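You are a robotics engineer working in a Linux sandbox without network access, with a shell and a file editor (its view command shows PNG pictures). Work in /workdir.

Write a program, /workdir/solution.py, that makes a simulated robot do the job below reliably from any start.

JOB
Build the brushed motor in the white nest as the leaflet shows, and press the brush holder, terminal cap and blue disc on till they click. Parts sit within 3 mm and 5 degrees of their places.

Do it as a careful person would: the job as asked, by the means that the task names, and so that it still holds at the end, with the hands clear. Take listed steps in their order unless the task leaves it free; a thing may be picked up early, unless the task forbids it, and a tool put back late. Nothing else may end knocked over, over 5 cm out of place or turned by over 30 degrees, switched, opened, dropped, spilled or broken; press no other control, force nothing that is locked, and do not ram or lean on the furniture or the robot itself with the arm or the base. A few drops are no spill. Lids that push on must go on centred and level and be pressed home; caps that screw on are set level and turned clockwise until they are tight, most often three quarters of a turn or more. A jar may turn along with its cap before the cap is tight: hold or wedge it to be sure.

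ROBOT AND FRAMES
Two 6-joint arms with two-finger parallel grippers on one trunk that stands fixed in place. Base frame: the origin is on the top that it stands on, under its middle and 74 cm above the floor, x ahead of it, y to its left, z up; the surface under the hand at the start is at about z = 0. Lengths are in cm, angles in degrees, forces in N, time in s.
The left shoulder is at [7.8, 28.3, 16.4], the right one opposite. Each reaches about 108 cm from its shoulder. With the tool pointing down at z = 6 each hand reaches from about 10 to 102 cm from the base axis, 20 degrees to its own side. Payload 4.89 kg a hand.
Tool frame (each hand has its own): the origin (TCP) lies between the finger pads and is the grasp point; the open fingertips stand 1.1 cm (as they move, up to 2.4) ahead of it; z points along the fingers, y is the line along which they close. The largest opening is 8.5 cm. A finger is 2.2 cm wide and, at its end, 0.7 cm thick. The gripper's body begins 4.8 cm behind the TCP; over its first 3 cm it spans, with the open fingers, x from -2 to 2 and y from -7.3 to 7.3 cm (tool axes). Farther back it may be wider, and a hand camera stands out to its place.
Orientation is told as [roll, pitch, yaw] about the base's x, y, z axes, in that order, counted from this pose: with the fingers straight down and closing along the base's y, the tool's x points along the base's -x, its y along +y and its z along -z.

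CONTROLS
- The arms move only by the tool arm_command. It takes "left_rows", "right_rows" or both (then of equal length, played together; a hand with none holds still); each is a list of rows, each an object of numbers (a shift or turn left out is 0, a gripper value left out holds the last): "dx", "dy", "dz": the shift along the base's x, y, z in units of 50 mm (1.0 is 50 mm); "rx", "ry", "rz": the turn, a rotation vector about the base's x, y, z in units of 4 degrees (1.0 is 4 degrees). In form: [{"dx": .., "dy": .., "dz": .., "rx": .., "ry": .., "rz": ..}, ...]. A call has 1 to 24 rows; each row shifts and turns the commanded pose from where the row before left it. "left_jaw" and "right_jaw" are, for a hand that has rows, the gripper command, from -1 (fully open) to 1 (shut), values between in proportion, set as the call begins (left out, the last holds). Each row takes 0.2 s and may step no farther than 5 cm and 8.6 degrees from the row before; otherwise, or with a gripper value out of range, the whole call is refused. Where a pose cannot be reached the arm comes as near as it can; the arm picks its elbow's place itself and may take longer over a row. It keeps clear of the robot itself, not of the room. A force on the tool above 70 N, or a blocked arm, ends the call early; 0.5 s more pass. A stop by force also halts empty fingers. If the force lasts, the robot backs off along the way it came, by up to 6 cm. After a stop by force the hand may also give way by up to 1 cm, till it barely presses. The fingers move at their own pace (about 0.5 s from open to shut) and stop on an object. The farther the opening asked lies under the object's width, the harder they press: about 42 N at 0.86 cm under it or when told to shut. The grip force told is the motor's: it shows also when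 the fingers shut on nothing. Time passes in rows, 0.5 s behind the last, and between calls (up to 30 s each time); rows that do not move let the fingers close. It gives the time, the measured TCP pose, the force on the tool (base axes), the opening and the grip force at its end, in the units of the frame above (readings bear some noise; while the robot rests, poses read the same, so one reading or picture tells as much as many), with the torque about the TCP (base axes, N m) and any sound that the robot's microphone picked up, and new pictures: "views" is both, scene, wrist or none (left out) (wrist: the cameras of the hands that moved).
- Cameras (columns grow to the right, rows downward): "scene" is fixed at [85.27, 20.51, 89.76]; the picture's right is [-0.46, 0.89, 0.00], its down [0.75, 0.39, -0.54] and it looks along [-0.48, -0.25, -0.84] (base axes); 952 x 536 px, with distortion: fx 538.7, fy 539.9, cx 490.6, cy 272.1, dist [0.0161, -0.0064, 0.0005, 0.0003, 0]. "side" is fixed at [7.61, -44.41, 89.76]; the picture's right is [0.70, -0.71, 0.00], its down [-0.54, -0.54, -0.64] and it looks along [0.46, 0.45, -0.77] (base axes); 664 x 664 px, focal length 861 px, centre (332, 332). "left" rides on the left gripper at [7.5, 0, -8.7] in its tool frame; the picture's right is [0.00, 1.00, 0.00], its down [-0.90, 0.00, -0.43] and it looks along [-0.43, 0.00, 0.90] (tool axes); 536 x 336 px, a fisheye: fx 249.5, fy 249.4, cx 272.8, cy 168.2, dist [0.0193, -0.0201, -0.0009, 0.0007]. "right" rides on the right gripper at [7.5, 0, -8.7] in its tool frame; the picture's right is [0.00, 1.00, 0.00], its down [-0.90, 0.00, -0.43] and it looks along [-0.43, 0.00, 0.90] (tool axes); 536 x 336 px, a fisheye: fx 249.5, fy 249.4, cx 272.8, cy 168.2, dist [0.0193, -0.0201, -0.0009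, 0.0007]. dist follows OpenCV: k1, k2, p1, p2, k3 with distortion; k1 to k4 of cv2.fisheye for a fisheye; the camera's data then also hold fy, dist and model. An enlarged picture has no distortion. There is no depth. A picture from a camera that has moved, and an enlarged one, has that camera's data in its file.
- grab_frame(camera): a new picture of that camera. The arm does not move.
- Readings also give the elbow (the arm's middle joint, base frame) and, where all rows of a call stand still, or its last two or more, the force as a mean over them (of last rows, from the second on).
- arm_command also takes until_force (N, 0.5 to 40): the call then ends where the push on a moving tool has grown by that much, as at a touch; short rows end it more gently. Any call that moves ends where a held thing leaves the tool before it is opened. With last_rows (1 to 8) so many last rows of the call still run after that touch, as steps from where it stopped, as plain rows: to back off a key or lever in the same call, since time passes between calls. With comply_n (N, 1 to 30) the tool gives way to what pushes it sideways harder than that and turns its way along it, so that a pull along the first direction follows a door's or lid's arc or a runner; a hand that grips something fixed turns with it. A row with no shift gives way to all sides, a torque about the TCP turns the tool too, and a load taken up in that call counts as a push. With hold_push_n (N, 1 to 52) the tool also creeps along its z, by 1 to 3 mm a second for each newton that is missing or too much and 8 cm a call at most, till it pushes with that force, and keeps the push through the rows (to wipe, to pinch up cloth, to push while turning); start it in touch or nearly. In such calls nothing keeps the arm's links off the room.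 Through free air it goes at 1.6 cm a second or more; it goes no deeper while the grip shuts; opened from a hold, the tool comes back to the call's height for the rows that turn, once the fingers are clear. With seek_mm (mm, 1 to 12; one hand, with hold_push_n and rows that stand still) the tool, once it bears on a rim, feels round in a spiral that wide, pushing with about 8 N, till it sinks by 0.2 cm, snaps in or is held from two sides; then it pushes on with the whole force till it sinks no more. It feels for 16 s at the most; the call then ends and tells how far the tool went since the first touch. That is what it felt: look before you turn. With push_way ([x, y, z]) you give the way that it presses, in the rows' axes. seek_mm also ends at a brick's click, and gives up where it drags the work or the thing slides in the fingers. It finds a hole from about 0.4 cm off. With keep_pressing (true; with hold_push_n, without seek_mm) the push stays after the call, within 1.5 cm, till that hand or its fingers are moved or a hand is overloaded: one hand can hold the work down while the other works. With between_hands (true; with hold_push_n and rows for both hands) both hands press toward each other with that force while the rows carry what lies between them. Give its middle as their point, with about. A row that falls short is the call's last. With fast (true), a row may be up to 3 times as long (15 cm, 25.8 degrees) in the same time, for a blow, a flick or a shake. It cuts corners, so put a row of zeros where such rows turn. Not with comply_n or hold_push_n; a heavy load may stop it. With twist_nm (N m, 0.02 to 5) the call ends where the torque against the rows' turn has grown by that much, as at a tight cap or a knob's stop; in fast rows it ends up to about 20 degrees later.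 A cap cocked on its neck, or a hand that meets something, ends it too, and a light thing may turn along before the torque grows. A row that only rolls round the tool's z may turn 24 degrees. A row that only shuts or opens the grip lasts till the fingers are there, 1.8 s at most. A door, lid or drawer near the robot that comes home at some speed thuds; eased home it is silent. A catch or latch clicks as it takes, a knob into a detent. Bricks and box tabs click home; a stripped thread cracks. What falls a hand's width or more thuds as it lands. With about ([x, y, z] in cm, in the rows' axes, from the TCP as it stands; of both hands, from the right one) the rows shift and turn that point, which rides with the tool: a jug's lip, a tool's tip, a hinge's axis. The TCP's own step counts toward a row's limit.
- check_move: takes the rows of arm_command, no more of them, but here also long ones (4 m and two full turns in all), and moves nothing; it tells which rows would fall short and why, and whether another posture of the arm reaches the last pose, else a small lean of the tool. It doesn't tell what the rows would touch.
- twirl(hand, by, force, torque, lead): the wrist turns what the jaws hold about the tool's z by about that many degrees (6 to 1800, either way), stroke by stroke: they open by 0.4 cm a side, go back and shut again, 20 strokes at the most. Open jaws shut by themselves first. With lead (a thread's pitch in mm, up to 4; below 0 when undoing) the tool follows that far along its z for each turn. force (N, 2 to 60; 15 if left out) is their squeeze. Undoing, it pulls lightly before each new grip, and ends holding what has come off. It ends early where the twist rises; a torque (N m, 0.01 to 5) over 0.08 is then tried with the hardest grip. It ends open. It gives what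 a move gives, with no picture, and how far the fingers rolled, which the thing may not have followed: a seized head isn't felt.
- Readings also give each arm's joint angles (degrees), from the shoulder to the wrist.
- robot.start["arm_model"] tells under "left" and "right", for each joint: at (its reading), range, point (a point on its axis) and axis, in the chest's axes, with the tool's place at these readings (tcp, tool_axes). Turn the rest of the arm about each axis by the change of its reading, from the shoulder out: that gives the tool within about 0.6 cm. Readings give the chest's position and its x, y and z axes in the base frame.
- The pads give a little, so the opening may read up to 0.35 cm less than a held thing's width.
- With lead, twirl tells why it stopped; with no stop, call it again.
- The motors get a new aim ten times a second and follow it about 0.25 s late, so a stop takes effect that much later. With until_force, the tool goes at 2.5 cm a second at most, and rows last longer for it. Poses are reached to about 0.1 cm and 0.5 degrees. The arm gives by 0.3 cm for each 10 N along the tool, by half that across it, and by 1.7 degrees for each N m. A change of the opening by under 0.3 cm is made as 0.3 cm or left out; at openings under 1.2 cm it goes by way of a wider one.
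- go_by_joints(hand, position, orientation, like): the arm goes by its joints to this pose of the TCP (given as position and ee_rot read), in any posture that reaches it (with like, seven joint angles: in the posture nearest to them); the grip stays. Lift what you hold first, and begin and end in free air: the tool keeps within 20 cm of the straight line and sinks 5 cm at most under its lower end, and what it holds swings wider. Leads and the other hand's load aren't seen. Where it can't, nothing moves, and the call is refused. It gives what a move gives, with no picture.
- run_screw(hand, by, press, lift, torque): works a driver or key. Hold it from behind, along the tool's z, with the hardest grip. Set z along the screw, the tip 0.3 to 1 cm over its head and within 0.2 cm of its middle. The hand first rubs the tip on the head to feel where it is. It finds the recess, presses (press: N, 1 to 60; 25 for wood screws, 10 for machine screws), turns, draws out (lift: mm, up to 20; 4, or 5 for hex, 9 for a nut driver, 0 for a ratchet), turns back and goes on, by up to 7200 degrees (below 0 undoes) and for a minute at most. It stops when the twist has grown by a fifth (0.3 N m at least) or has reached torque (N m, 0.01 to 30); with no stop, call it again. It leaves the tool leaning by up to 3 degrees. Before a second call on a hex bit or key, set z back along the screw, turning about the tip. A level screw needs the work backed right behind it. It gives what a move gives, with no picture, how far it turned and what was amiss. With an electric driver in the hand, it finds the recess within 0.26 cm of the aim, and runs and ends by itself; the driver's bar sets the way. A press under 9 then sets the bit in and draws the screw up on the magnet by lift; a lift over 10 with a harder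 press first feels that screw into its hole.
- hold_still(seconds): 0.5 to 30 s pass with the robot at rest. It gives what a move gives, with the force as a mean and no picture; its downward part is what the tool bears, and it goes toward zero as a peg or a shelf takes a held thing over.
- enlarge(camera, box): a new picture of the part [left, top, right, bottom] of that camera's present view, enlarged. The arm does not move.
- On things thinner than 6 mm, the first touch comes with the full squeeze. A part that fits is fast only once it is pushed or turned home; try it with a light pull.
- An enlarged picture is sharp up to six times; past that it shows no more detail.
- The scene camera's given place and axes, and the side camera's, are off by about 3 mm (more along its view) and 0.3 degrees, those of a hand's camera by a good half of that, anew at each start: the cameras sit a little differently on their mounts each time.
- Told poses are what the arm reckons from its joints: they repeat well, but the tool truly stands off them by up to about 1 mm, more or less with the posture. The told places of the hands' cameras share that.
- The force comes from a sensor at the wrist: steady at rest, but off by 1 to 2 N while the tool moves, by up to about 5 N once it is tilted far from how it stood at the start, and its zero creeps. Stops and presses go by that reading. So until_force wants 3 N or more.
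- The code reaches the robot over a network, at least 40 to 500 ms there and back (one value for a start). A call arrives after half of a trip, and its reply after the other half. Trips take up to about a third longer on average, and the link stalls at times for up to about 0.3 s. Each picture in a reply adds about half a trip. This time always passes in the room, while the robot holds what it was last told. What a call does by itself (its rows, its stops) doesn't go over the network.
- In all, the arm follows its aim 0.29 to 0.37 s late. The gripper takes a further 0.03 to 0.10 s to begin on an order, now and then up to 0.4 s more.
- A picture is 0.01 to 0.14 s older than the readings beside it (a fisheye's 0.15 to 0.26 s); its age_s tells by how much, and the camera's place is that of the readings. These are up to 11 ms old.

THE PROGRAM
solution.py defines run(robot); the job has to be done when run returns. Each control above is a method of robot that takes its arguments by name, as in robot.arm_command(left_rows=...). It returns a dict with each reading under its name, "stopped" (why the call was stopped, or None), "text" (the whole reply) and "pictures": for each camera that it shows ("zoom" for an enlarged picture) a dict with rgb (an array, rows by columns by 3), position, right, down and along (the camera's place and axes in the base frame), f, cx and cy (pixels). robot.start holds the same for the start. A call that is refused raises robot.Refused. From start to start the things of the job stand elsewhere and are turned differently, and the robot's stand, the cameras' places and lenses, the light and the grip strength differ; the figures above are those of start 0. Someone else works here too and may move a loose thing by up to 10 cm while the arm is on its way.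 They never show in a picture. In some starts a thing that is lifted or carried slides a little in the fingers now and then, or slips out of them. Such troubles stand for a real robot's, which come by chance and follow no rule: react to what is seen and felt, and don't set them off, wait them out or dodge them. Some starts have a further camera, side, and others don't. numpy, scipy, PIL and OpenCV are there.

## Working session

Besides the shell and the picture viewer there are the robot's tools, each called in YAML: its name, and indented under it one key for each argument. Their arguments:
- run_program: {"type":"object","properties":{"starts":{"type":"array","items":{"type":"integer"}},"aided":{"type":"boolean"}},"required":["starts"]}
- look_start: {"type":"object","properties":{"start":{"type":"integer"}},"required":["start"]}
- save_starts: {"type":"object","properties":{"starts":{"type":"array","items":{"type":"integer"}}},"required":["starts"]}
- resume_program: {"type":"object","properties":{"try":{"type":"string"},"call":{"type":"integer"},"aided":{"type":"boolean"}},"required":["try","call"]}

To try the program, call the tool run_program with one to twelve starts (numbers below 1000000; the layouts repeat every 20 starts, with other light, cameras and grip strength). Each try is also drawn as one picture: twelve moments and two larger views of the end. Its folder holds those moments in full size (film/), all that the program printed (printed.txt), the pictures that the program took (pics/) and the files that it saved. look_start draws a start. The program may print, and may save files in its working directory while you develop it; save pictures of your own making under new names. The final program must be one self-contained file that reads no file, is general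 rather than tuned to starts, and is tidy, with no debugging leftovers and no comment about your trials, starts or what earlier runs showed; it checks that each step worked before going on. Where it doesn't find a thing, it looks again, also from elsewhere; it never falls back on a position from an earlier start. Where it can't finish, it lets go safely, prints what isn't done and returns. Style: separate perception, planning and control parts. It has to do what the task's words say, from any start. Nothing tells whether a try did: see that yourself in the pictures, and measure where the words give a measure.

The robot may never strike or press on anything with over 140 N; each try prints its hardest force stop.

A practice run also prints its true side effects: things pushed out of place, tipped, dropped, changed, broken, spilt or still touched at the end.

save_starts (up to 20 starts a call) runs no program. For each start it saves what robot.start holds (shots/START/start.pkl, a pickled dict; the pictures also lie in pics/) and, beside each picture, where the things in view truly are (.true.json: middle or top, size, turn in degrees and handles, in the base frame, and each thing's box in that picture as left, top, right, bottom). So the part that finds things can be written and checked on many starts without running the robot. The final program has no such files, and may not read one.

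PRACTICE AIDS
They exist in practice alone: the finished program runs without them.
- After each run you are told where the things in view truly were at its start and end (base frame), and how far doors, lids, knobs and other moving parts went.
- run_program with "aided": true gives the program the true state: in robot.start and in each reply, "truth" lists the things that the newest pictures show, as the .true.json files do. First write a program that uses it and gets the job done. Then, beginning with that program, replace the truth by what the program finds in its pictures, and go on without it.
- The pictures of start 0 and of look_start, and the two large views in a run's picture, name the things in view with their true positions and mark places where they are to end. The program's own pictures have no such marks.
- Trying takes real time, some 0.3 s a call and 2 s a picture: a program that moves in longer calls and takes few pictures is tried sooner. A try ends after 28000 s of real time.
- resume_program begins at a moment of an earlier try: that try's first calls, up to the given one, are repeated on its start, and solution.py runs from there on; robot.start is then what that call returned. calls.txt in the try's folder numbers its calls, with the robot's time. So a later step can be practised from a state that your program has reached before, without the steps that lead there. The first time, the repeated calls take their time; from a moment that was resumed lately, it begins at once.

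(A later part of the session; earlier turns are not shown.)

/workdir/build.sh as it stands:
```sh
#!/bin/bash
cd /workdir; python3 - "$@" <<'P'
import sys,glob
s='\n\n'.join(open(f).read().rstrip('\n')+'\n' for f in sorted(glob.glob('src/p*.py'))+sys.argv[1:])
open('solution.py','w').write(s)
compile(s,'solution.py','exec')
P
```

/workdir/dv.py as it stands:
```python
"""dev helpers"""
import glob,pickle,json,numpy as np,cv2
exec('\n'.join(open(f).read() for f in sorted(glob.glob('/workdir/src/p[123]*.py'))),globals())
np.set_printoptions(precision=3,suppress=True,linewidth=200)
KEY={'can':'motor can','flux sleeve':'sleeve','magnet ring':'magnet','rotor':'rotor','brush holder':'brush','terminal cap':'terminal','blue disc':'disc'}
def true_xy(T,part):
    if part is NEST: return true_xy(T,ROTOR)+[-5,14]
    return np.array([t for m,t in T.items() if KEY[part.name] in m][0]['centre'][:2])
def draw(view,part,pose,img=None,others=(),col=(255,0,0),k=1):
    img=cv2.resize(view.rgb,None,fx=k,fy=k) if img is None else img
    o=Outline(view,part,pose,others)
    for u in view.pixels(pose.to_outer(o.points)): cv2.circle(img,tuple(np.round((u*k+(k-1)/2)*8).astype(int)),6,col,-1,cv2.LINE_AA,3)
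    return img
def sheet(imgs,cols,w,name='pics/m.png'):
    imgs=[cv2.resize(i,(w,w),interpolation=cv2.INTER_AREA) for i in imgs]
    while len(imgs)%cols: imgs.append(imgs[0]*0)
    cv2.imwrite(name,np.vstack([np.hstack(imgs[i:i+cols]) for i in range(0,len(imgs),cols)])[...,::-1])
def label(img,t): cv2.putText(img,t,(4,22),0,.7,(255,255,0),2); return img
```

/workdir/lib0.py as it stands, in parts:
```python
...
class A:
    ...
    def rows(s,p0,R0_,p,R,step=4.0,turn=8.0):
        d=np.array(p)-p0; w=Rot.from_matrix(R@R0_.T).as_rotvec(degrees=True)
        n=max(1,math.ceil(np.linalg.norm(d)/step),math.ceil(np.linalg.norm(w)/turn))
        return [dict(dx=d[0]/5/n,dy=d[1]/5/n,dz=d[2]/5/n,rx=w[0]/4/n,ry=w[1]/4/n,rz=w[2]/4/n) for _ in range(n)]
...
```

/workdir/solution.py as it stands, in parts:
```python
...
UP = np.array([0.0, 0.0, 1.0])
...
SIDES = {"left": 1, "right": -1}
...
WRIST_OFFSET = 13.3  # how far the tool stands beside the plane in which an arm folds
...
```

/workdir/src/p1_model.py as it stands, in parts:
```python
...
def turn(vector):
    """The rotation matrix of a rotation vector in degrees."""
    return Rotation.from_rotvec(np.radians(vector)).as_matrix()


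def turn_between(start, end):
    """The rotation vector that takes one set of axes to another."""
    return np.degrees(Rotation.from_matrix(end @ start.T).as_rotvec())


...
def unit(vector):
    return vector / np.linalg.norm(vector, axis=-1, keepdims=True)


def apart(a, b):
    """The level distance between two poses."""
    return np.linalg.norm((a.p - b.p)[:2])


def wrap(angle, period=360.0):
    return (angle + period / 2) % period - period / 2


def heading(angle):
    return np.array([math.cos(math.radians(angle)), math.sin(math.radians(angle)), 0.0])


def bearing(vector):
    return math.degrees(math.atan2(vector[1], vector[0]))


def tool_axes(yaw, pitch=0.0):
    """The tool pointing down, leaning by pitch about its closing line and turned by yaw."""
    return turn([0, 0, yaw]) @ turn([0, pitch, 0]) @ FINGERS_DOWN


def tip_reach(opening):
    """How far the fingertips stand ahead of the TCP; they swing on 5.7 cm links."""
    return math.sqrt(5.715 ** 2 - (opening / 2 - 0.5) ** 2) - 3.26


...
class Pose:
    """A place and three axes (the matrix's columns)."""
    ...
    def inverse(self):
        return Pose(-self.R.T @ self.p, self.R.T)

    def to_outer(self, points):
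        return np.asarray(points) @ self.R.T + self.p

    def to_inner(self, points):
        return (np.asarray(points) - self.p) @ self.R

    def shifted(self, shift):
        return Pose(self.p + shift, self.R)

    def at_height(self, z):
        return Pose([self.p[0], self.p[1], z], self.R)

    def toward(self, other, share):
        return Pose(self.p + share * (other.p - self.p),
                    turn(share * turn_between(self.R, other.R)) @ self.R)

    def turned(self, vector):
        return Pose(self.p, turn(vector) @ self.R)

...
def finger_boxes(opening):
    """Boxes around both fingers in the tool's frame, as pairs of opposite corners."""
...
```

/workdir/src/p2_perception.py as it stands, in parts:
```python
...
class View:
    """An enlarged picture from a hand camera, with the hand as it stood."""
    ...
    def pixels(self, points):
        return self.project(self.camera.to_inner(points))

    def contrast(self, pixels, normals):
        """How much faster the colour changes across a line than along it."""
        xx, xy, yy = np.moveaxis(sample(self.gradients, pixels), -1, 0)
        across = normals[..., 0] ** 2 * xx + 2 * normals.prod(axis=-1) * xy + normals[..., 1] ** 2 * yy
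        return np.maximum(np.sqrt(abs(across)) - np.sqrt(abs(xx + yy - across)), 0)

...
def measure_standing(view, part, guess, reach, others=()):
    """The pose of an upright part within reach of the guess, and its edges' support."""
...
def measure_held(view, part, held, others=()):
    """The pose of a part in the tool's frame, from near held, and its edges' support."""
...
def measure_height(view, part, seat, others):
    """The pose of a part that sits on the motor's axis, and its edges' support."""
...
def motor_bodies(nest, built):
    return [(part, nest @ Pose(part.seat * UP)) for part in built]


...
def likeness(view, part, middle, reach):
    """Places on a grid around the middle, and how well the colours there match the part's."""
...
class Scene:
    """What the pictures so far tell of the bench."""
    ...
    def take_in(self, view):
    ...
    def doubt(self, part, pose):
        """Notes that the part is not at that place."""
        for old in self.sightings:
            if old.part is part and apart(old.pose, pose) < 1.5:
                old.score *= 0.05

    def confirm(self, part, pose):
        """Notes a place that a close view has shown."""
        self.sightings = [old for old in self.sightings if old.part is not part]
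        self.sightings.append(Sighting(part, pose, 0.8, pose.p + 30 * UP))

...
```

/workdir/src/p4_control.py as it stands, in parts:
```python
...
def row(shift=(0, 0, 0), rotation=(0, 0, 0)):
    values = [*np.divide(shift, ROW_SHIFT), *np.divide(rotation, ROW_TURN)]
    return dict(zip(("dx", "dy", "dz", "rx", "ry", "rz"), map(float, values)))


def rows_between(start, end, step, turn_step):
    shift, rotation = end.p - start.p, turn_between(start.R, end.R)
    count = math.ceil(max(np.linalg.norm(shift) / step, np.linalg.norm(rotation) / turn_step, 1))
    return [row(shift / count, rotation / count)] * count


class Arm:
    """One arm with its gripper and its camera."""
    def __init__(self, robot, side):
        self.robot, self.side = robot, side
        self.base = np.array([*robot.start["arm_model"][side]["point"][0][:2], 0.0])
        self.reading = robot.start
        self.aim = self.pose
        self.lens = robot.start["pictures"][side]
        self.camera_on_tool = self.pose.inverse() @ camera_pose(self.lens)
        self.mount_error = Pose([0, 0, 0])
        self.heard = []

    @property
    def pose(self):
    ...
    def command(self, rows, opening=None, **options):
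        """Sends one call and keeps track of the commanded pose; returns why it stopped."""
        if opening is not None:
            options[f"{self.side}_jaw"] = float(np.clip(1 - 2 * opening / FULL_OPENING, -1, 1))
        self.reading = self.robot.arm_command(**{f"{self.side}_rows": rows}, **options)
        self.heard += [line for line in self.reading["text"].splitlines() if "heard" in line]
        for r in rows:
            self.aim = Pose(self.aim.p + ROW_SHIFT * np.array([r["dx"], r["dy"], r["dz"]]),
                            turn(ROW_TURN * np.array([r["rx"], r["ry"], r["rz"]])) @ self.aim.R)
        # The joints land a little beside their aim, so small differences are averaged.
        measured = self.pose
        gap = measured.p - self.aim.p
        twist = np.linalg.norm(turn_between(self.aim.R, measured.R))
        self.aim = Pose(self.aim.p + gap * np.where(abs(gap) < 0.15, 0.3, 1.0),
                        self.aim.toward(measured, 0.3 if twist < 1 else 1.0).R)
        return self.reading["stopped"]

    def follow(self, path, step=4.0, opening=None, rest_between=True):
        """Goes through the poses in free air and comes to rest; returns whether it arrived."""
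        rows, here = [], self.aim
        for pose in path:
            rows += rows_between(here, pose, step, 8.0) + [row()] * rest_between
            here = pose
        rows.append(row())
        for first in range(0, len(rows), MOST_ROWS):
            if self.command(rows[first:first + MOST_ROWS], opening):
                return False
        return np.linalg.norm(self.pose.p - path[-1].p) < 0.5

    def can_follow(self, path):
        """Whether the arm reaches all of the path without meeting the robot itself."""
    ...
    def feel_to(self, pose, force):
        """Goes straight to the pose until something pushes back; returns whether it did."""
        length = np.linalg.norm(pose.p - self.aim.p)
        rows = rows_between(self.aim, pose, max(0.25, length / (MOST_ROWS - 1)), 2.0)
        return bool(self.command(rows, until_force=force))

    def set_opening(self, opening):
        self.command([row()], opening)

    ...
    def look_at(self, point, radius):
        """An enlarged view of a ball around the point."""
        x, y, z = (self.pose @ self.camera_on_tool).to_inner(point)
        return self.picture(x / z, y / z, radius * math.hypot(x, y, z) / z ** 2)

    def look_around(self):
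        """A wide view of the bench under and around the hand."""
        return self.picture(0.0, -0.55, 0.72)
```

```bash
cd /workdir && cat > src/p3_planning.py <<'E'
# ======================================================================================
# Planning: how to hold the hand and which way to go, clear of everything on the bench
# ======================================================================================

HOVER = 18.0  # a height of the TCP at which the fingertips clear the whole motor
HIGH = 38.0  # a height of the TCP at which the hand clears the leaflet
WRIST_RANGE = 165.0


def hand_points(opening):
    """Points spread through the gripper and its camera, in the tool's frame."""
    points = []
    for low, high in [*finger_boxes(opening), *PALM_BOXES]:
        pitch = 0.8 if low[2] > -7 else 1.6
        lines = [np.linspace(a, b, math.ceil((b - a) / pitch) + 1) for a, b in zip(low, high)]
        points.append(np.stack(np.meshgrid(*lines), -1).reshape(-1, 3))
    return np.concatenate(points)


def part_points(part):
    """Points on the rims of a part's solid, in its own frame."""
    return np.array([outer * heading(angle) + height * UP for _, outer, bottom, top in part.tubes
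                     for height in (bottom, top) for angle in range(0, 360, 30)])


class Obstacles:
    """The known things as solids, and whatever else covers the bench as steep hills."""

    def __init__(self, scene, leave_out=()):
        places = scene.places(least_score=0.02)
        self.bodies = [(part, pose) for part, pose in places.items() if part not in leave_out]
        self.corner = scene.CORNER
        cells = np.dstack([*(np.indices(scene.SIZE) + self.corner[:, None, None]),
                           np.zeros(scene.SIZE)])
        covered = ~scene.bare
        for part, pose in places.items():
            covered &= part.distance(pose.at_height(0).to_inner(cells)) > 1.5
        patches, count = ndimage.label(ndimage.binary_opening(covered, np.ones((3, 3))))
        covered = (patches > 0) & (np.bincount(patches.ravel())[patches] > 60)
        depth = ndimage.distance_transform_edt(covered) - ndimage.distance_transform_edt(~covered)
        self.hills = np.minimum(np.where(depth > 0, 5 + 1.4 * depth, 5 + 3 * depth), 28)

    def gap(self, points):
        """About how near the points come to any obstacle other than the bench."""
        hills = ndimage.map_coordinates(self.hills, (points[:, :2] - self.corner).T, order=1,
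                                        mode="nearest")
        low = points[points[:, 2] < points[:, 2].min() + 18]
        return min([(points[:, 2] - hills).min() / 2]
                   + [part.distance(pose.to_inner(low)).min() for part, pose in self.bodies])


def arm_polar(arm, point):
    """The arm's swing about its base, and its stretch, with the tool over the point."""
    offset = (np.asarray(point) - arm.base)[:2]
    distance = max(np.linalg.norm(offset), WRIST_OFFSET)
    swing = bearing(offset) + SIDES[arm.side] * math.degrees(math.asin(WRIST_OFFSET / distance))
    return swing, math.sqrt(distance ** 2 - WRIST_OFFSET ** 2)


def wrist_turn(arm, pose):
    return wrap(pose.yaw - arm_polar(arm, pose.p)[0])


def arc_path(arm, swing, stretch):
    """Poses that take the hand straight up, then round the arm's base."""
    swing0, stretch0 = arm_polar(arm, arm.aim.p)
    twist0 = wrist_turn(arm, arm.aim)
    path = [arm.aim.at_height(HIGH)]
    count = math.ceil(max(abs(swing - swing0) / 4, abs(stretch - stretch0) / 2.5,
                          abs(swing - swing0 - twist0) / 7.5, 1))
    for share in np.linspace(0, 1, count + 1)[1:]:
        angle = swing0 + share * (swing - swing0)
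        place = (arm.base + (stretch0 + share * (stretch - stretch0)) * heading(angle)
                 + WRIST_OFFSET * heading(angle - 90 * SIDES[arm.side]) + HIGH * UP)
        path.append(Pose(place, tool_axes(angle + (1 - share) * twist0)))
    return path


def glide(arm, start, goal):
    """Poses on the line to the goal, turning the way that keeps the wrist within its range."""
    first, last = (arm_polar(arm, pose.p)[0] + wrist_turn(arm, pose) for pose in (start, goal))
    unturned = start.turned(-first * UP), goal.turned(-last * UP)
    shares = np.linspace(0, 1, int(abs(last - first) / 100) + 2)[1:]
    return [unturned[0].toward(unturned[1], s).turned((first + s * (last - first)) * UP)
            for s in shares]


def routes(arm, obstacles, start, goal, points):
    """Ways up, across and down to the goal that keep the points clear; the lowest come first."""
    middle = start.toward(goal, 0.5)
    detour = Pose([max(middle.p[0] + 8, 24), 0.5 * middle.p[1], 0], middle.R)
    lowest = max(start.p[2], goal.p[2])
    for stops in ([goal], [detour, goal]):
        for height in [*np.arange(lowest, HIGH, 3.0), max(HIGH, lowest)]:
            path = [start.at_height(height)]
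            for stop in stops:
                path += glide(arm, path[-1], stop.at_height(height))
            if all(obstacles.gap(a.toward(b, share).to_outer(points)) > 0.6
                   for a, b in zip(path, path[1:]) for share in np.linspace(0, 1, 13)):
                yield path + [goal]
                break


def best_first(arm, obstacles, choices, points):
    """Of (tool pose, cost) choices, the poses with room round them: roomy and cheap first."""
    ranked = []
    for pose, cost in choices:
        gap, wrist = obstacles.gap(pose.to_outer(points)), wrist_turn(arm, pose)
        if gap > 0.1 and abs(wrist) < WRIST_RANGE:
            effort = abs(wrist - wrist_turn(arm, arm.aim)) / 400 + abs(wrist) / 400
            ranked.append((cost + effort - 2 * min(gap, 1.5), pose))
    return [pose for _, pose in sorted(ranked, key=lambda entry: entry[0])]


def approach_opening(part):
    return part.grip_width + 1.5


def grasps(arm, scene, part, pose, turn_known):
    """Tool poses for taking the standing part, the best first."""
    place = pose.p + (part.grip_height + tip_reach(part.grip_width)) * UP
    # With two marks lined up toward the camera, their turn is read best.
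    lined_up = turn_known and part.marks and part.marks[-1] == 2
    first = pose.yaw if lined_up else 0
    choices = [(Pose(place, tool_axes(first + yaw)), abs(wrap(yaw, 180)) / 60 if lined_up else 0)
               for yaw in range(0, 360, 15)]
    obstacles = Obstacles(scene, leave_out=(part, STAND) if part is ROTOR else (part,))
    return best_first(arm, obstacles, choices, hand_points(approach_opening(part)))


def seats(arm, scene, part, held):
    """The part's poses in the finished motor that suit the hand, the best first."""
    number = part.marks[-1] if part.marks else 24
    poses = [arm.nest @ Pose(part.seat * UP, turn(360 / number * i * UP)) for i in range(number)]
    obstacles = Obstacles(scene, leave_out=(part, NEST, *scene.built))
    tools = best_first(arm, obstacles, [(pose @ held.inverse(), 0) for pose in poses],
                       hand_points(approach_opening(part)))
    return [tool @ held for tool in tools]


def lookouts(arm):
    """Tool poses from which the camera overlooks the bench; the first four cover its middle."""
    places = ((42, 18, 0), (42, -18, 0), (22, -20, 0), (24, 14, 0), (32, 0, 90), (40, 36, 0),
              (36, -36, 0), (58, 20, 0), (58, -20, 0))
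    return [Pose([x, SIDES[arm.side] * y, 34], tool_axes(yaw)) for x, y, yaw in places]


def calibration_poses(arm, nest):
    """Tool poses from which the camera sees the nest from different sides and heights."""
    swing = arm_polar(arm, nest.p)[0]
    return [Pose(nest.p + height * UP + aside * heading(swing + yaw), tool_axes(swing + yaw))
            for yaw, height, aside in ((-135, HOVER, 0), (-45, HOVER + 10, 0), (45, HOVER, 0),
                                       (135, HOVER, 7), (0, HOVER, 0))]
E
python3 - <<'E'
s=open('/workdir/src/p4_control.py').read()
s=s.replace('''        self.mount_error = Pose([0, 0, 0])
        self.heard = []
''','''        self.mount_error = Pose([0, 0, 0])
        self.nest = None  # where this arm's own readings put the nest
        self.clicks = 0
''')
s=s.replace('''        self.heard += [line for line in self.reading["text"].splitlines() if "heard" in line]
''','''        self.clicks += any("heard" in line and ("snap" in line or "click" in line)
                           for line in self.reading["text"].splitlines())
''')
s=s.replace('''        for pose in path:
            rows += rows_between(here, pose, step, 8.0) + [row()] * rest_between
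            here = pose
        rows.append(row())
''','''        for pose in path:
            if np.linalg.norm(pose.p - here.p) + np.linalg.norm(turn_between(here.R, pose.R)) > 0.01:
                rows += rows_between(here, pose, step, 8.0) + [row()] * rest_between
                here = pose
        rows.append(row())
''')
s=s.replace('''    def set_opening(self''','''    def settle(self, pose):
        """Takes out what the joints' friction has left of a small move."""
        for _ in range(4):
            if apart(self.pose, pose) < 0.025 and np.linalg.norm(turn_between(self.pose.R, pose.R)) < 0.3:
                break
            self.command(rows_between(self.pose, pose, 1.0, 3.0) + [row()])

    def push(self, force, seconds=1.2, **options):
        """Presses straight down with a steady force."""
        self.command([row()] * round(seconds / 0.2), hold_push_n=force, push_way=[0, 0, -1], **options)

    def set_opening(self''')
open('/workdir/src/p4_control.py','w').write(s)
E
cat > src/p5_job.py <<'E'
# ======================================================================================
# The job: one part after the other, each step checked
# ======================================================================================


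class Trouble(Exception):
    """A step did not work."""


class Assembly:
    """Builds the motor with one arm at a time, while the other waits out of the way."""

    def __init__(self, robot):
        self.arm, self.idle = Arm(robot, "right"), Arm(robot, "left")
        self.scene = Scene()
        self.load = None  # the part in the hand and its pose in the tool's frame

    # ---- getting about

    def park(self, arm):
        if not arm.follow(arc_path(arm, 140 * SIDES[arm.side], 52), 4.8, rest_between=False):
            raise Trouble(f"the {arm.side} arm could not move aside")

    def change_arms(self):
        self.park(self.arm)
        self.arm, self.idle = self.idle, self.arm
        if not self.arm.follow(arc_path(self.arm, *arm_polar(self.arm, [32, 0, 0])), 4.8,
                               rest_between=False):
            raise Trouble(f"the {self.arm.side} arm could not come in")
        if self.arm.nest is None and NEST in self.scene.fixtures:
            self.calibrate(self.scene.fixtures[NEST])

    def route(self, goal, then=()):
        """A clear way to the goal from which the arm also reaches the poses after it."""
        points, leave_out = hand_points(self.arm.opening), ()
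        if self.load:
            part, held = self.load
            points, leave_out = np.vstack([points, held.to_outer(part_points(part))]), (part,)
        for path in routes(self.arm, Obstacles(self.scene, leave_out), self.arm.aim, goal, points):
            if self.arm.can_follow([*path, *then]):
                return path
        return None

    def go(self, path, **options):
        if not self.arm.follow(path, **options):
            raise Trouble(f"the {self.arm.side} arm was stopped on its way")

    def rise(self):
        if self.arm.aim.p[2] < HOVER:
            self.go([self.arm.aim.at_height(HOVER)], step=3.0)

    # ---- looking

    def survey(self, wanted, least_views=1):
        """Looks over the bench from one place after another until the things are found."""
        for count, goal in enumerate(lookouts(self.arm), 1):
            path = [self.arm.aim.at_height(max(goal.p[2], self.arm.aim.p[2]))]
            path += glide(self.arm, path[0], goal)
            if self.arm.can_follow(path):
                self.go(path)
                self.scene.take_in(self.arm.look_around())
            if count >= least_views and set(wanted) <= set(self.scene.places(least_score=0.28)):
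                return

    def calibrate(self, nest):
        """Measures the nest and the camera's mount; returns whether the nest was there."""
        views = []
        for goal in calibration_poses(self.arm, nest):
            path = self.route(goal)
            if path:
                self.go(path)
                views.append(self.arm.look_at(nest.p + 2 * UP, 6.5))
        result = calibrate(views, nest, self.scene.built)
        if result:
            self.arm.mount_error, self.arm.nest = result
        return bool(result)

    def find_nest(self):
        self.survey((NEST, *LEAFLET_ORDER), least_views=4)
        for _ in range(3):
            nest = self.scene.places().get(NEST)
            if nest and self.calibrate(nest):
                self.scene.fixtures[NEST] = self.arm.nest
                return
            if nest:
                self.scene.doubt(NEST, nest)
            self.survey([NEST])
        raise Trouble("the nest was not found")

    def examine(self, part, guess, reach):
        """A close view of a standing part and its pose, which is None if it is not there."""
        view = self.arm.look_at(guess.p + 0.65 * part.height * UP,
                                part.radius + 0.22 * part.height + reach)
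        pose, support = measure_standing(view, part, guess, reach)
        if support < 0.4 or likeness(view, part, pose.p, CELL)[1].max() < 0.25:
            return view, None
        return view, measure_turn(view, part, pose) if part.marks else pose

    def inspect(self, part):
        """How high the part stands over its seat, or None if it is not on the motor."""
        seat = self.arm.nest @ Pose(part.seat * UP)
        view = self.arm.look_at(seat.p + part.height * UP, 4.0)
        pose, support = measure_height(view, part, seat, motor_bodies(self.arm.nest, self.scene.built))
        return pose.p[2] - seat.p[2] if support > 0.4 else None

    # ---- taking a part

    def hover_over(self, part, pose, turn_known):
        """Brings a hand that can take the part over it; returns the tool's pose for the grasp."""
        for tries_left in (1, 0):
            for grasp in grasps(self.arm, self.scene, part, pose, turn_known):
                path = self.route(grasp.at_height(HOVER), then=[grasp])
                if path:
                    self.go(path, opening=approach_opening(part))
                    return grasp
            if tries_left:
                self.change_arms()
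        self.scene.doubt(part, pose)
        raise Trouble("no hand can get at it")

    def approach(self, part):
        """Finds the part, wherever it has got to; returns its pose and the grasp."""
        for _ in range(5):
            if part not in self.scene.places():
                self.survey([part])
            guess = self.scene.places().get(part)
            if guess is None:
                break
            self.hover_over(part, guess, turn_known=False)
            pose = self.examine(part, guess, 1.0)[1]
            if pose:
                self.scene.confirm(part, pose)
                return pose, self.hover_over(part, pose, turn_known=True)
            self.scene.doubt(part, guess)
            self.scene.take_in(self.arm.look_around())
        raise Trouble("it was not found")

    def pick(self, part):
        pose, grasp = self.approach(part)
        arm = self.arm
        if part is ROTOR:
            self.scene.fixtures.setdefault(STAND, pose.at_height(0))
        self.go([grasp.at_height(pose.p[2] + part.height + 3.5)], step=3.0)
        seen = self.examine(part, pose, 0.5)[1]
        if seen is None:
            raise Trouble("it was no longer where it had been")
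        grasp = grasp.shifted(seen.p - pose.p)
        arm.settle(grasp.at_height(arm.pose.p[2]))
        if arm.feel_to(arm.aim.at_height(grasp.p[2]), 5):
            raise Trouble("the fingers met something on their way down")
        arm.set_opening(0)
        view, pose = self.examine(part, seen, 0.5)
        if pose is None or not -0.4 < arm.opening - part.grip_width < 0.2:
            raise Trouble("the fingers did not get it")
        self.load = part, view.hand.inverse() @ pose
        self.scene.sightings = [seen for seen in self.scene.sightings if seen.part is not part]

    # ---- fitting a part

    def check_load(self):
        """Measures how the part now sits in the fingers."""
        part, held = self.load
        if self.arm.opening < part.grip_width - 0.4:
            raise Trouble("it slipped out of the fingers")
        view = self.arm.look_at((self.arm.pose @ held).to_outer(0.65 * part.height * UP),
                                part.radius + 0.22 * part.height + 1.0)
        held, support = measure_held(view, part, held)
        if support < 0.35:
            raise Trouble("it could not be made out in the fingers")
        self.load = part, held
        return held

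    def carry(self):
        """Brings the part over the motor; returns its pose there when it is seated."""
        part, held = self.load
        for seat in seats(self.arm, self.scene, part, held):
            above = seat @ Pose((part.entry + 1.0 - part.seat) * UP)
            path = self.route(above @ held.inverse(), then=[seat @ held.inverse()])
            if path:
                self.go(path, step=3.0)
                return seat
        raise Trouble("there was no way to the nest")

    def lower(self, seat):
        """Lines the part up and lets it down until it bears; returns its height over the seat."""
        part, held = self.load[0], self.check_load()
        above = seat @ Pose((part.entry + 0.5 - part.seat) * UP) @ held.inverse()
        self.go([above], step=1.0)
        self.arm.settle(above)
        drop = (seat @ held.inverse()).p - above.p - 0.3 * UP
        self.arm.feel_to(self.arm.aim.shifted(drop), 8)
        return (self.arm.pose @ held).p[2] - seat.p[2]

    def press(self, forces):
        """Presses harder and harder until it clicks."""
        clicks = self.arm.clicks
        for force in forces:
            self.arm.push(force)
            if self.arm.clicks > clicks:
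                return

    def let_go(self, part):
        self.arm.set_opening(approach_opening(part))
        self.load = None
        self.rise()

    def fit(self, part):
        self.pick(part)
        seat = self.carry()
        clicks = self.arm.clicks
        height = self.lower(seat)
        print(part.name, "lowered", round(height, 2), self.arm.force)
        if part.clicks and self.arm.clicks == clicks:
            self.press((15, 25, 35, 45))
        self.let_go(part)
        print(part.name, "inspect", self.inspect(part), "clicks", self.arm.clicks - clicks)
        self.scene.built.append(part)

    def build(self):
        self.park(self.idle)
        self.find_nest()
        for part in LEAFLET_ORDER:
            for tries_left in range(3, -1, -1):
                try:
                    self.fit(part)
                    break
                except Trouble as trouble:
                    print(f"{part.name}: {trouble}")
                    self.let_go(part)
                    if not tries_left:
                        raise


def run(robot):
    assembly = Assembly(robot)
    try:
        assembly.build()
    except Trouble as trouble:
        print("Stopped:", trouble)
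E
cat > dev_log.py <<'E'
import pickle as _pk, time as _tm
_LOG=[]; _OUT=[]
def _say(*a): _OUT.append(' '.join(str(x) for x in a))
def _f(v,n=2): return '['+' '.join(f'{x:.{n}f}' for x in v)+']'
def _vd(v): return dict(rgb=cv2.imencode('.png',v.rgb)[1],f=v.focus,c=v.centre,told=(v.told_camera.p,v.told_camera.R),cam=(v.camera.p,v.camera.R),hand=(v.hand.p,v.hand.R),opening=v.opening)
def _wrapm(name):
    fn=globals()[name]
    def w(view,part,guess,*a):
        r=fn(view,part,guess,*a)
        if view.focus>420 and part is not NEST:
            p,s=r; d=p.p-guess.p
            _say(f'#{len(_LOG)}',name[8:],part.name,_f(p.p),'d',_f(d),'rot',_f(turn_between(guess.R,p.R),1),f'sup {s:.2f}',f'like {likeness(view,part,p.p,CELL)[1].max():.2f}' if name=='measure_standing' else '')
            _LOG.append(dict(kind=name,part=part.name,view=_vd(view),guess=(guess.p,guess.R),pose=(p.p,p.R),support=s))
        return r
    globals()[name]=w
for _n in ('measure_standing','measure_held','measure_height'): _wrapm(_n)
_mt=measure_turn
def measure_turn(view,part,pose):
    r=_mt(view,part,pose); _say('   turn',None if r is None else round(r.yaw,1)); return r
_cal=calibrate
def calibrate(views,nest,built):
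    r=_cal(views,nest,built)
    _LOG.append(dict(kind='cal',views=[_vd(v) for v in views],nest=(nest.p,nest.R),built=[p.name for p in built]))
    _say(f'#{len(_LOG)-1} cal',len(views),r and (_f(r[0].p),_f(turn_between(np.eye(3),r[0].R)),_f(r[1].p),round(r[1].yaw,2),round(r[1].tilt,2))); return r
_ti=Scene.take_in
def _take(self,view):
    _ti(self,view); _LOG.append(dict(kind='wide',view=_vd(view))); _say(f'#{len(_LOG)-1} wide',_f(view.hand.p,0))
Scene.take_in=_take
_cmd=Arm.command
def _command(self,rows,opening=None,**o):
    r=_cmd(self,rows,opening,**o); t=self.reading['text']; h=[l for l in t.splitlines() if 'heard' in l]
    if r or o or h or opening==0: _say(f"   t{self.reading['time']:.0f}",self.side[0],_f(self.pose.p),f'yaw {self.pose.yaw:.0f} o {self.opening}','F',_f(self.force,1),{k:v for k,v in o.items() if k!='push_way'} or '',(r or '')[:90],*h)
    return r
Arm.command=_command
_print=print
def print(*a): _say('>>',*a); _print(*a)
_run=run
def run(robot):
    t0=_tm.time()
    try: _run(robot)
    finally:
        _say('real',round(_tm.time()-t0)); open('log.txt','w').write('\n'.join(_OUT)+'\n'); _pk.dump(_LOG,open('log.pkl','wb'))
E
./build.sh dev_log.py && echo ok
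```

```text
ok
```

run_program:
  starts: [0]

```text
start 0: the program ran to its end; ended at 98 s after 84 calls; force stops 0; side effects: none; picture: runs/010_start0/film.png
truly, at the start (base frame, cm): large motor can middle [35.1, 8.8, 3.0], turned 99.0 degrees; flux sleeve middle [32.1, 18.2, 1.6], turned -115.0 degrees; ferrite magnet ring middle [27.8, 10.4, 1.8], turned -4.0 degrees; large wound rotor middle [37.0, -14.0, 6.3], turned -90.0 degrees; brush holder middle [42.7, -0.4, 0.8], turned 31.0 degrees; terminal cap middle [24.7, -12.1, 0.8], turned 26.0 degrees; speed sensor disc middle [31.2, -11.8, 0.7], turned 100.0 degrees; parts bin middle [65.5, 48.0, 3.0], turned -93.0 degrees; leaflet middle [57.8, 7.1, 13.3], turned -88.0 degrees; parts bin middle [65.5, -48.0, 3.0], turned -87.0 degrees
truly, at the end (base frame, cm): large motor can middle [35.0, 9.0, 3.0], turned 99.0 degrees; flux sleeve middle [32.1, 18.2, 1.6], turned -115.0 degrees; ferrite magnet ring middle [27.8, 10.4, 1.8], turned -4.0 degrees; large wound rotor middle [37.0, -14.0, 6.3], turned -90.0 degrees; brush holder middle [42.7, -0.4, 0.8], turned 31.0 degrees; terminal cap middle [24.7, -12.1, 0.8], turned 26.0 degrees; speed sensor disc middle [31.2, -11.8, 0.7], turned 100.0 degrees; leaflet middle [57.8, 7.1, 13.3], turned -88.0 degrees
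can: it was no longer where it had been
can: it was no longer where it had been
can: the fingers did not get it
can: it was no longer where it had been
Stopped: it was no longer where it had been
```

```bash
cd /workdir && cat runs/010_start0/log.txt; cat >> dv.py <<'E'
PARTS={p.name:p for p in (NEST,*LEAFLET_ORDER)}
def mkview(d):
    rgb=cv2.imdecode(d['rgb'],1); R=d['told'][1]
    v=View(dict(rgb=rgb,f=d['f'],cx=d['c'][0],cy=d['c'][1],position=d['told'][0],right=R[:,0],down=R[:,1],along=R[:,2]),Pose([0,0,0]),Pose(*d['hand']),d['opening'])
    v.camera=Pose(*d['cam']); return v
def load(run): return pickle.load(open(glob.glob(f'/workdir/runs/{run}*/log.pkl')[0],'rb'))
def shown(e):
    v=mkview(e['view'])
    if 'pose' not in e: return v.rgb
    pose=Pose(*e['pose'])
    if e['kind']=='measure_held': pose=v.hand@pose
    return draw(v,PARTS[e['part']],pose)
E
cat > show.py <<'E'
from dv import *
import sys
L=load(sys.argv[1]); ids=[int(a) for a in sys.argv[2:]] or [i for i,e in enumerate(L) if 'pose' in e]
ims=[label(shown(L[i]),f"{i} {L[i].get('support',0):.2f}") for i in ids]
n=len(ims); cols=3 if n<=6 else 4 if n<=12 else 7
sheet(ims,min(cols,n),536 if n<=6 else 450 if n<=12 else 280)
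E
python3 show.py 010_start0 
```

```text
#0 wide [42 -18 34]
#1 wide [42 18 34]
#2 wide [22 20 34]
#3 wide [24 -14 34]
#4 cal 5 ('[0.46 -0.03 0.10]', '[-0.01 -0.73 0.03]', '[31.90 -0.04 0.00]', 89.59, 0.01)
#5 standing can [34.93 8.87 0.00] d [0.11 0.45 0.00] rot [0.0 0.0 -0.0] sup 0.41 like 0.99
#6 standing can [34.83 8.89 0.00] d [-0.10 0.03 0.00] rot [0.0 0.0 0.0] sup 0.38 like 0.99
>> can: it was no longer where it had been
#7 standing can [34.99 8.86 0.00] d [0.06 -0.01 0.00] rot [0.0 0.0 -0.0] sup 0.41 like 0.99
#8 standing can [34.79 8.81 0.00] d [-0.20 -0.05 0.00] rot [0.0 0.0 0.0] sup 0.37 like 0.99
>> can: it was no longer where it had been
#9 standing can [34.92 8.86 0.00] d [-0.07 0.01 0.00] rot [0.0 0.0 -0.0] sup 0.39 like 0.99
#10 wide [35 9 18]
#11 standing can [34.92 8.86 0.00] d [-0.02 0.01 0.00] rot [0.0 0.0 -0.0] sup 0.38 like 0.99
#12 wide [35 9 18]
#13 standing can [34.92 8.89 0.00] d [-0.02 0.04 0.00] rot [0.0 0.0 -0.0] sup 0.40 like 0.99
#14 standing can [34.83 8.90 0.00] d [-0.10 0.01 0.00] rot [0.0 0.0 0.0] sup 0.41 like 0.99
   t83 r [34.83 8.95 5.86] yaw 30 o 5.71 F [-0.1 0.0 0.9] {'until_force': 5} 
   t85 r [34.83 8.94 5.87] yaw 30 o 4.2 F [-0.2 0.3 0.5]  
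#15 standing can [34.56 9.09 0.00] d [-0.26 0.19 0.00] rot [0.0 0.0 0.0] sup 0.35 like 0.60
>> can: the fingers did not get it
#16 standing can [34.80 9.09 0.00] d [-0.12 0.20 0.00] rot [0.0 0.0 -0.0] sup 0.39 like 0.99
#17 wide [35 9 18]
#18 standing can [34.84 9.09 0.00] d [0.01 0.00 0.00] rot [0.0 0.0 0.0] sup 0.43 like 0.99
#19 standing can [34.66 9.02 0.00] d [-0.18 -0.06 0.00] rot [0.0 0.0 -0.0] sup 0.34 like 0.99
>> can: it was no longer where it had been
>> Stopped: it was no longer where it had been
real 179
```

View /workdir/pics/m.png

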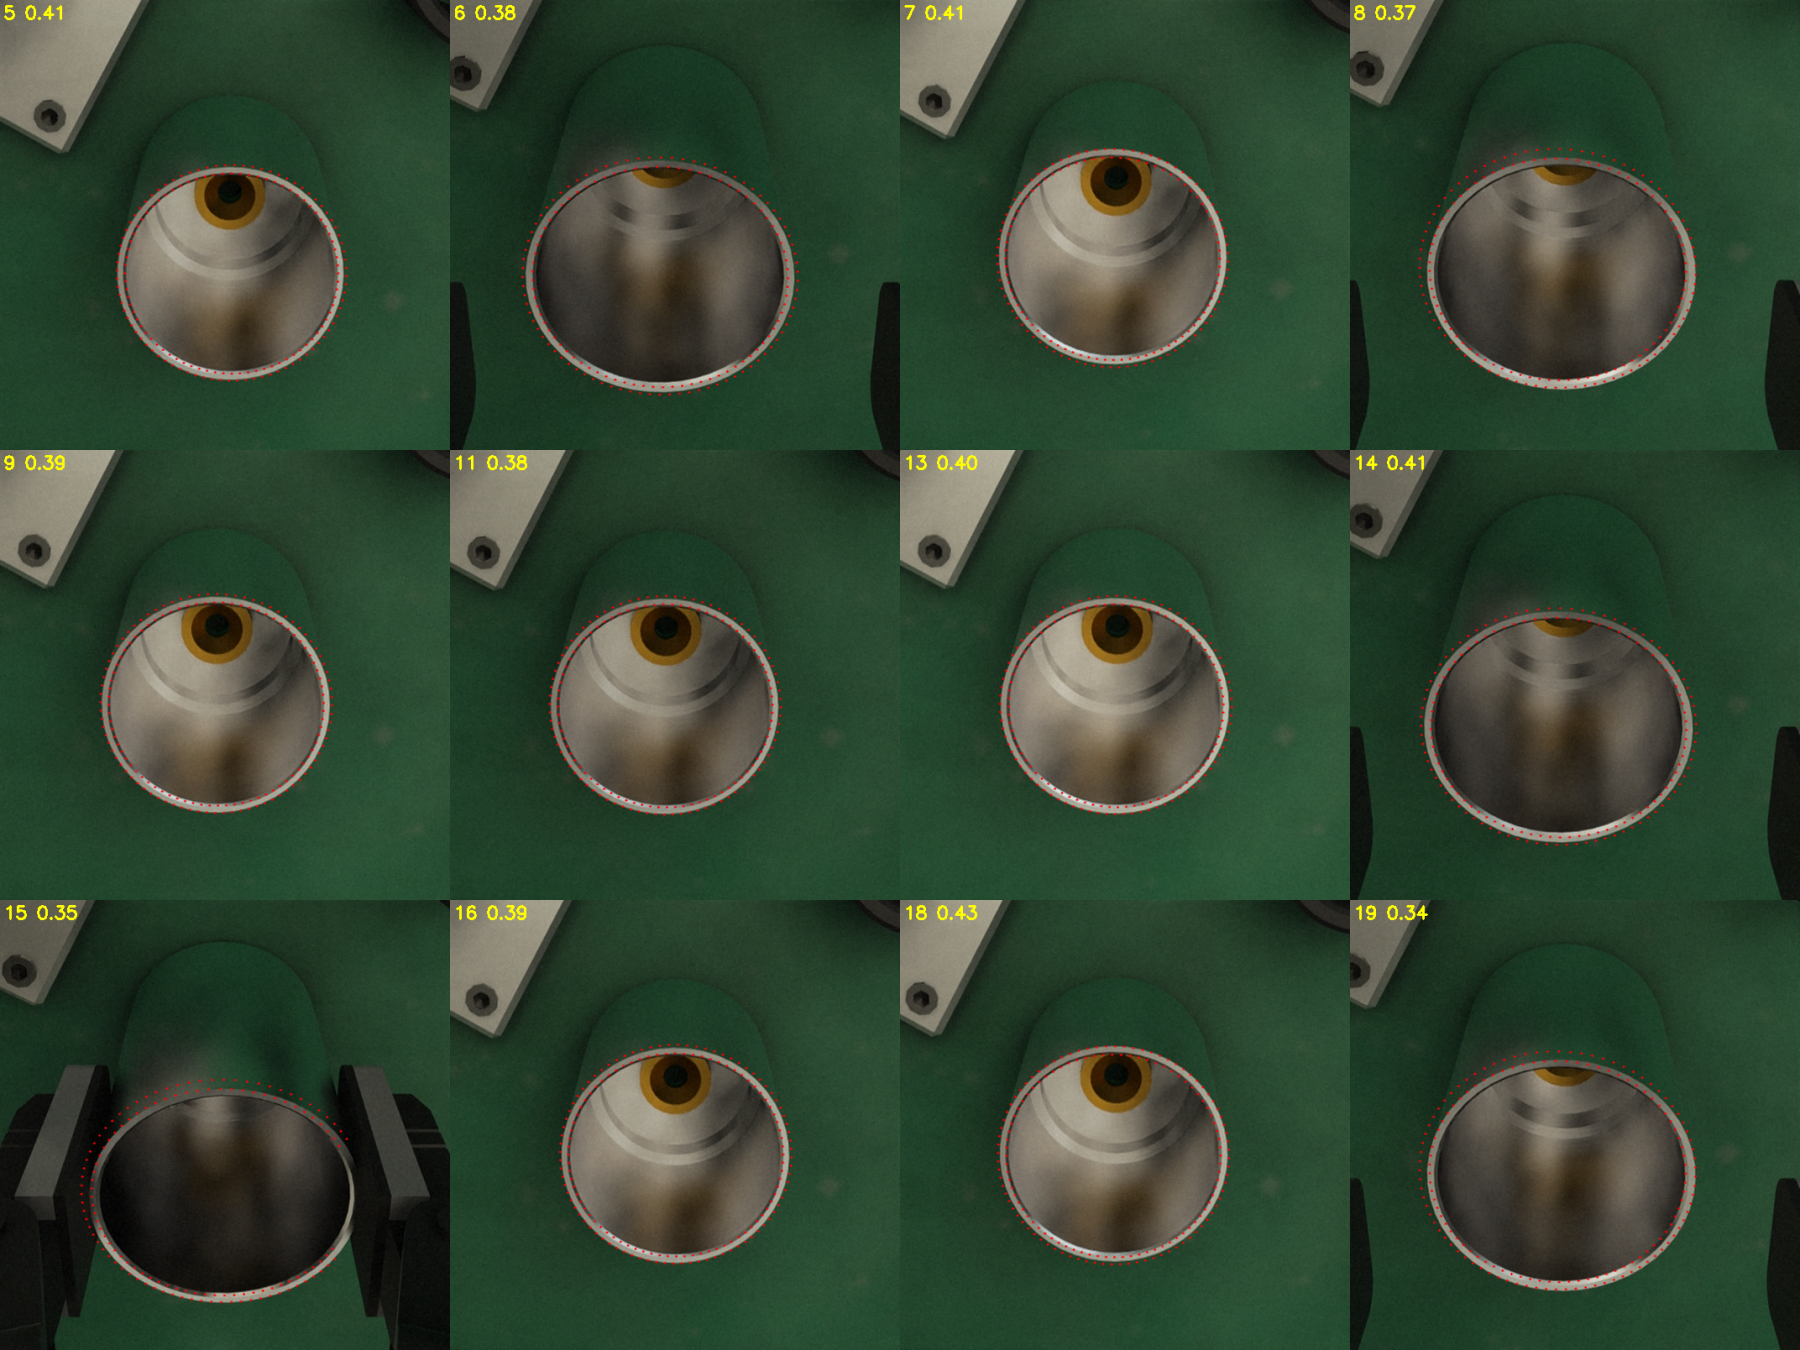

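```bash
cd /workdir && cat > t2.py <<'E'
from dv import *
L=load('010_start0'); e=L[4]; V=[mkview(d) for d in e['views']]; nest=Pose(*e['nest']); ims=[]
for v in V:
    p,s=measure_standing(v,NEST,nest,1.0); print(p.p,p.yaw,s); ims.append(draw(v,NEST,p))
sheet(ims,3,640)
E
python3 t2.py
```

```text
[31.836  0.099  0.   ] 88.060788861607 0.34517766497461927
[31.906 -0.045  0.   ] 87.28207899593511 0.43556701030927836
[32.037 -0.052  0.   ] 87.8715128113964 0.35786802030456855
[31.931  0.124  0.   ] 89.4522649433903 0.5279187817258884
[31.924 -0.127  0.   ] 87.34024008424899 0.2677165354330709
```

View /workdir/pics/m.png

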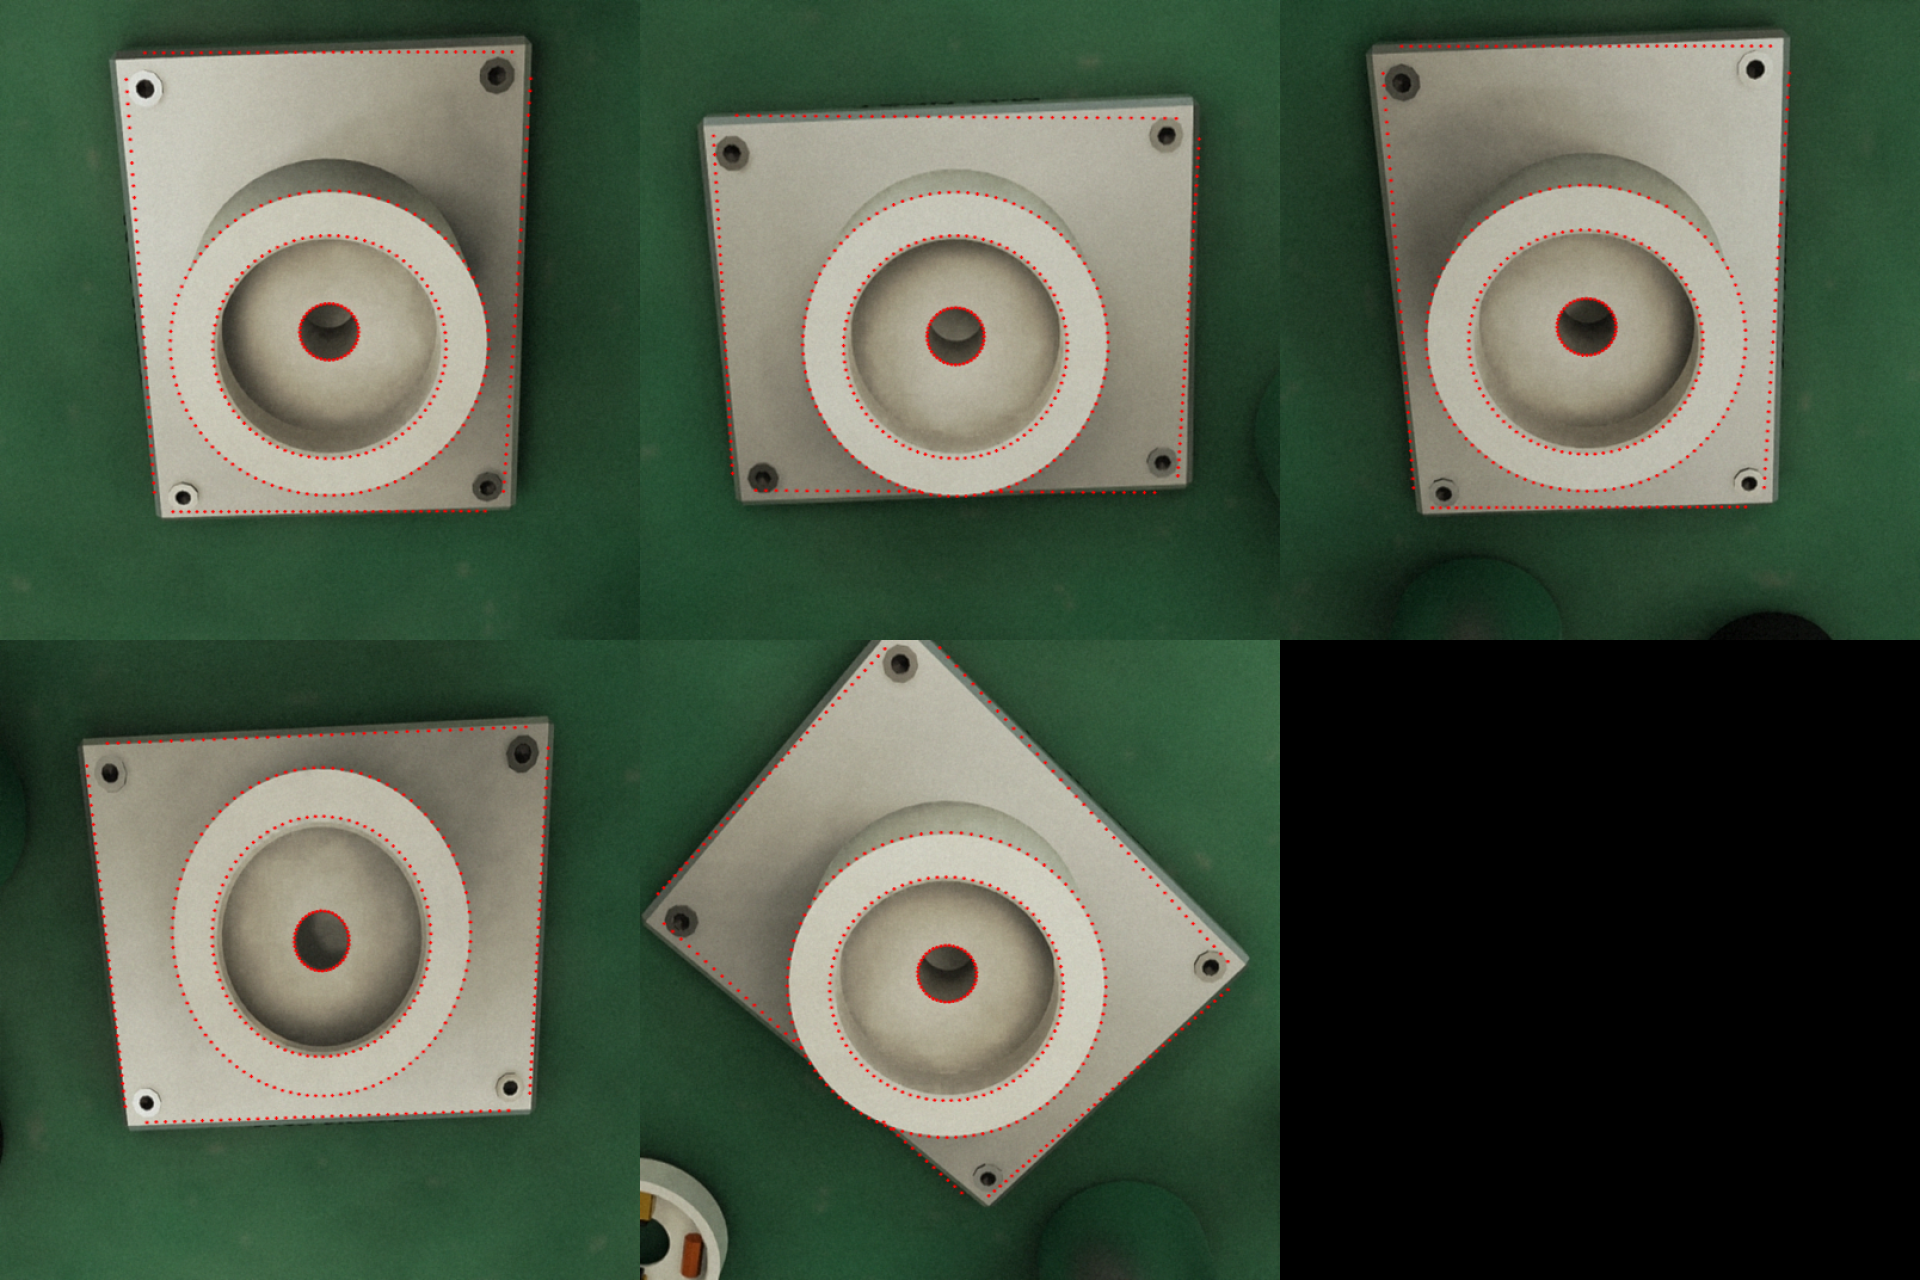

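```bash
cd /workdir && cat > t2.py <<'E'
from dv import *
import dv, dataclasses
L=load('010_start0'); e=L[4]; V=[mkview(d) for d in e['views']]; nest=Pose(*e['nest'])
dv.NEST=dataclasses.replace(NEST,plate=None)
m,n=calibrate(V,nest,[]); print(m.p,turn_between(np.eye(3),m.R),n.p)
n=Pose(n.p,turn([0,0,90]))
for v in V: v.camera=v.told_camera@m
# edge profiles of plate sides: (offset, z) votes
ims=[]
for k,(ax,half) in enumerate([(0,5),(90,4),(180,5),(270,4)]):
    o=heading(ax); a=np.cross(UP,o)
    d=np.arange(half-.4,half+.4,.01); z=np.arange(-.1,1.4,.01)
    acc=[]
    for v in V:
        P=d[None,:,None,None]*o+z[:,None,None,None]*UP+np.linspace(-3,3,13)[:,None]*a
        P=n.to_outer(P); uv=v.pixels(P); t=unit(v.pixels(P+.01*(n.R@a))-uv); c=v.contrast(uv,t[...,::-1]*[1,-1])
        acc.append(np.median(c,-1))
    im=np.mean([np.sqrt(x) for x in acc],0); ims.append(cv2.resize((im/im.max()*255).astype(np.uint8)[::-1],None,fx=5,fy=5))
    pk=np.argwhere(im==ndimage.maximum_filter(im,9)); print(ax,[(round(d[j],2),round(z[i],2),round(im[i,j],3)) for i,j in sorted(pk,key=lambda p:-im[tuple(p)])[:3]])
cv2.imwrite('pics/m.png',np.hstack(ims))
E
python3 t2.py | sed 's/np.float..//g'
```

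```text
[ 0.168  0.144 -0.192] [ 0.129 -0.133 -0.158] [31.935  0.023  0.   ]
0 [((5.07), (0.95), (0.357)), ((5.19), (0.62), (0.28)), ((5.38), (0.26), (0.174))]
90 [((4.07), (1.0), (0.305)), ((4.19), (0.19), (0.303)), ((4.23), (0.69), (0.294))]
180 [((5.07), (0.98), (0.326)), ((5.24), (0.62), (0.29)), ((5.1), (1.37), (0.232))]
270 [((4.23), (0.7), (0.302)), ((4.28), (0.35), (0.291)), ((4.01), (1.26), (0.262))]
```

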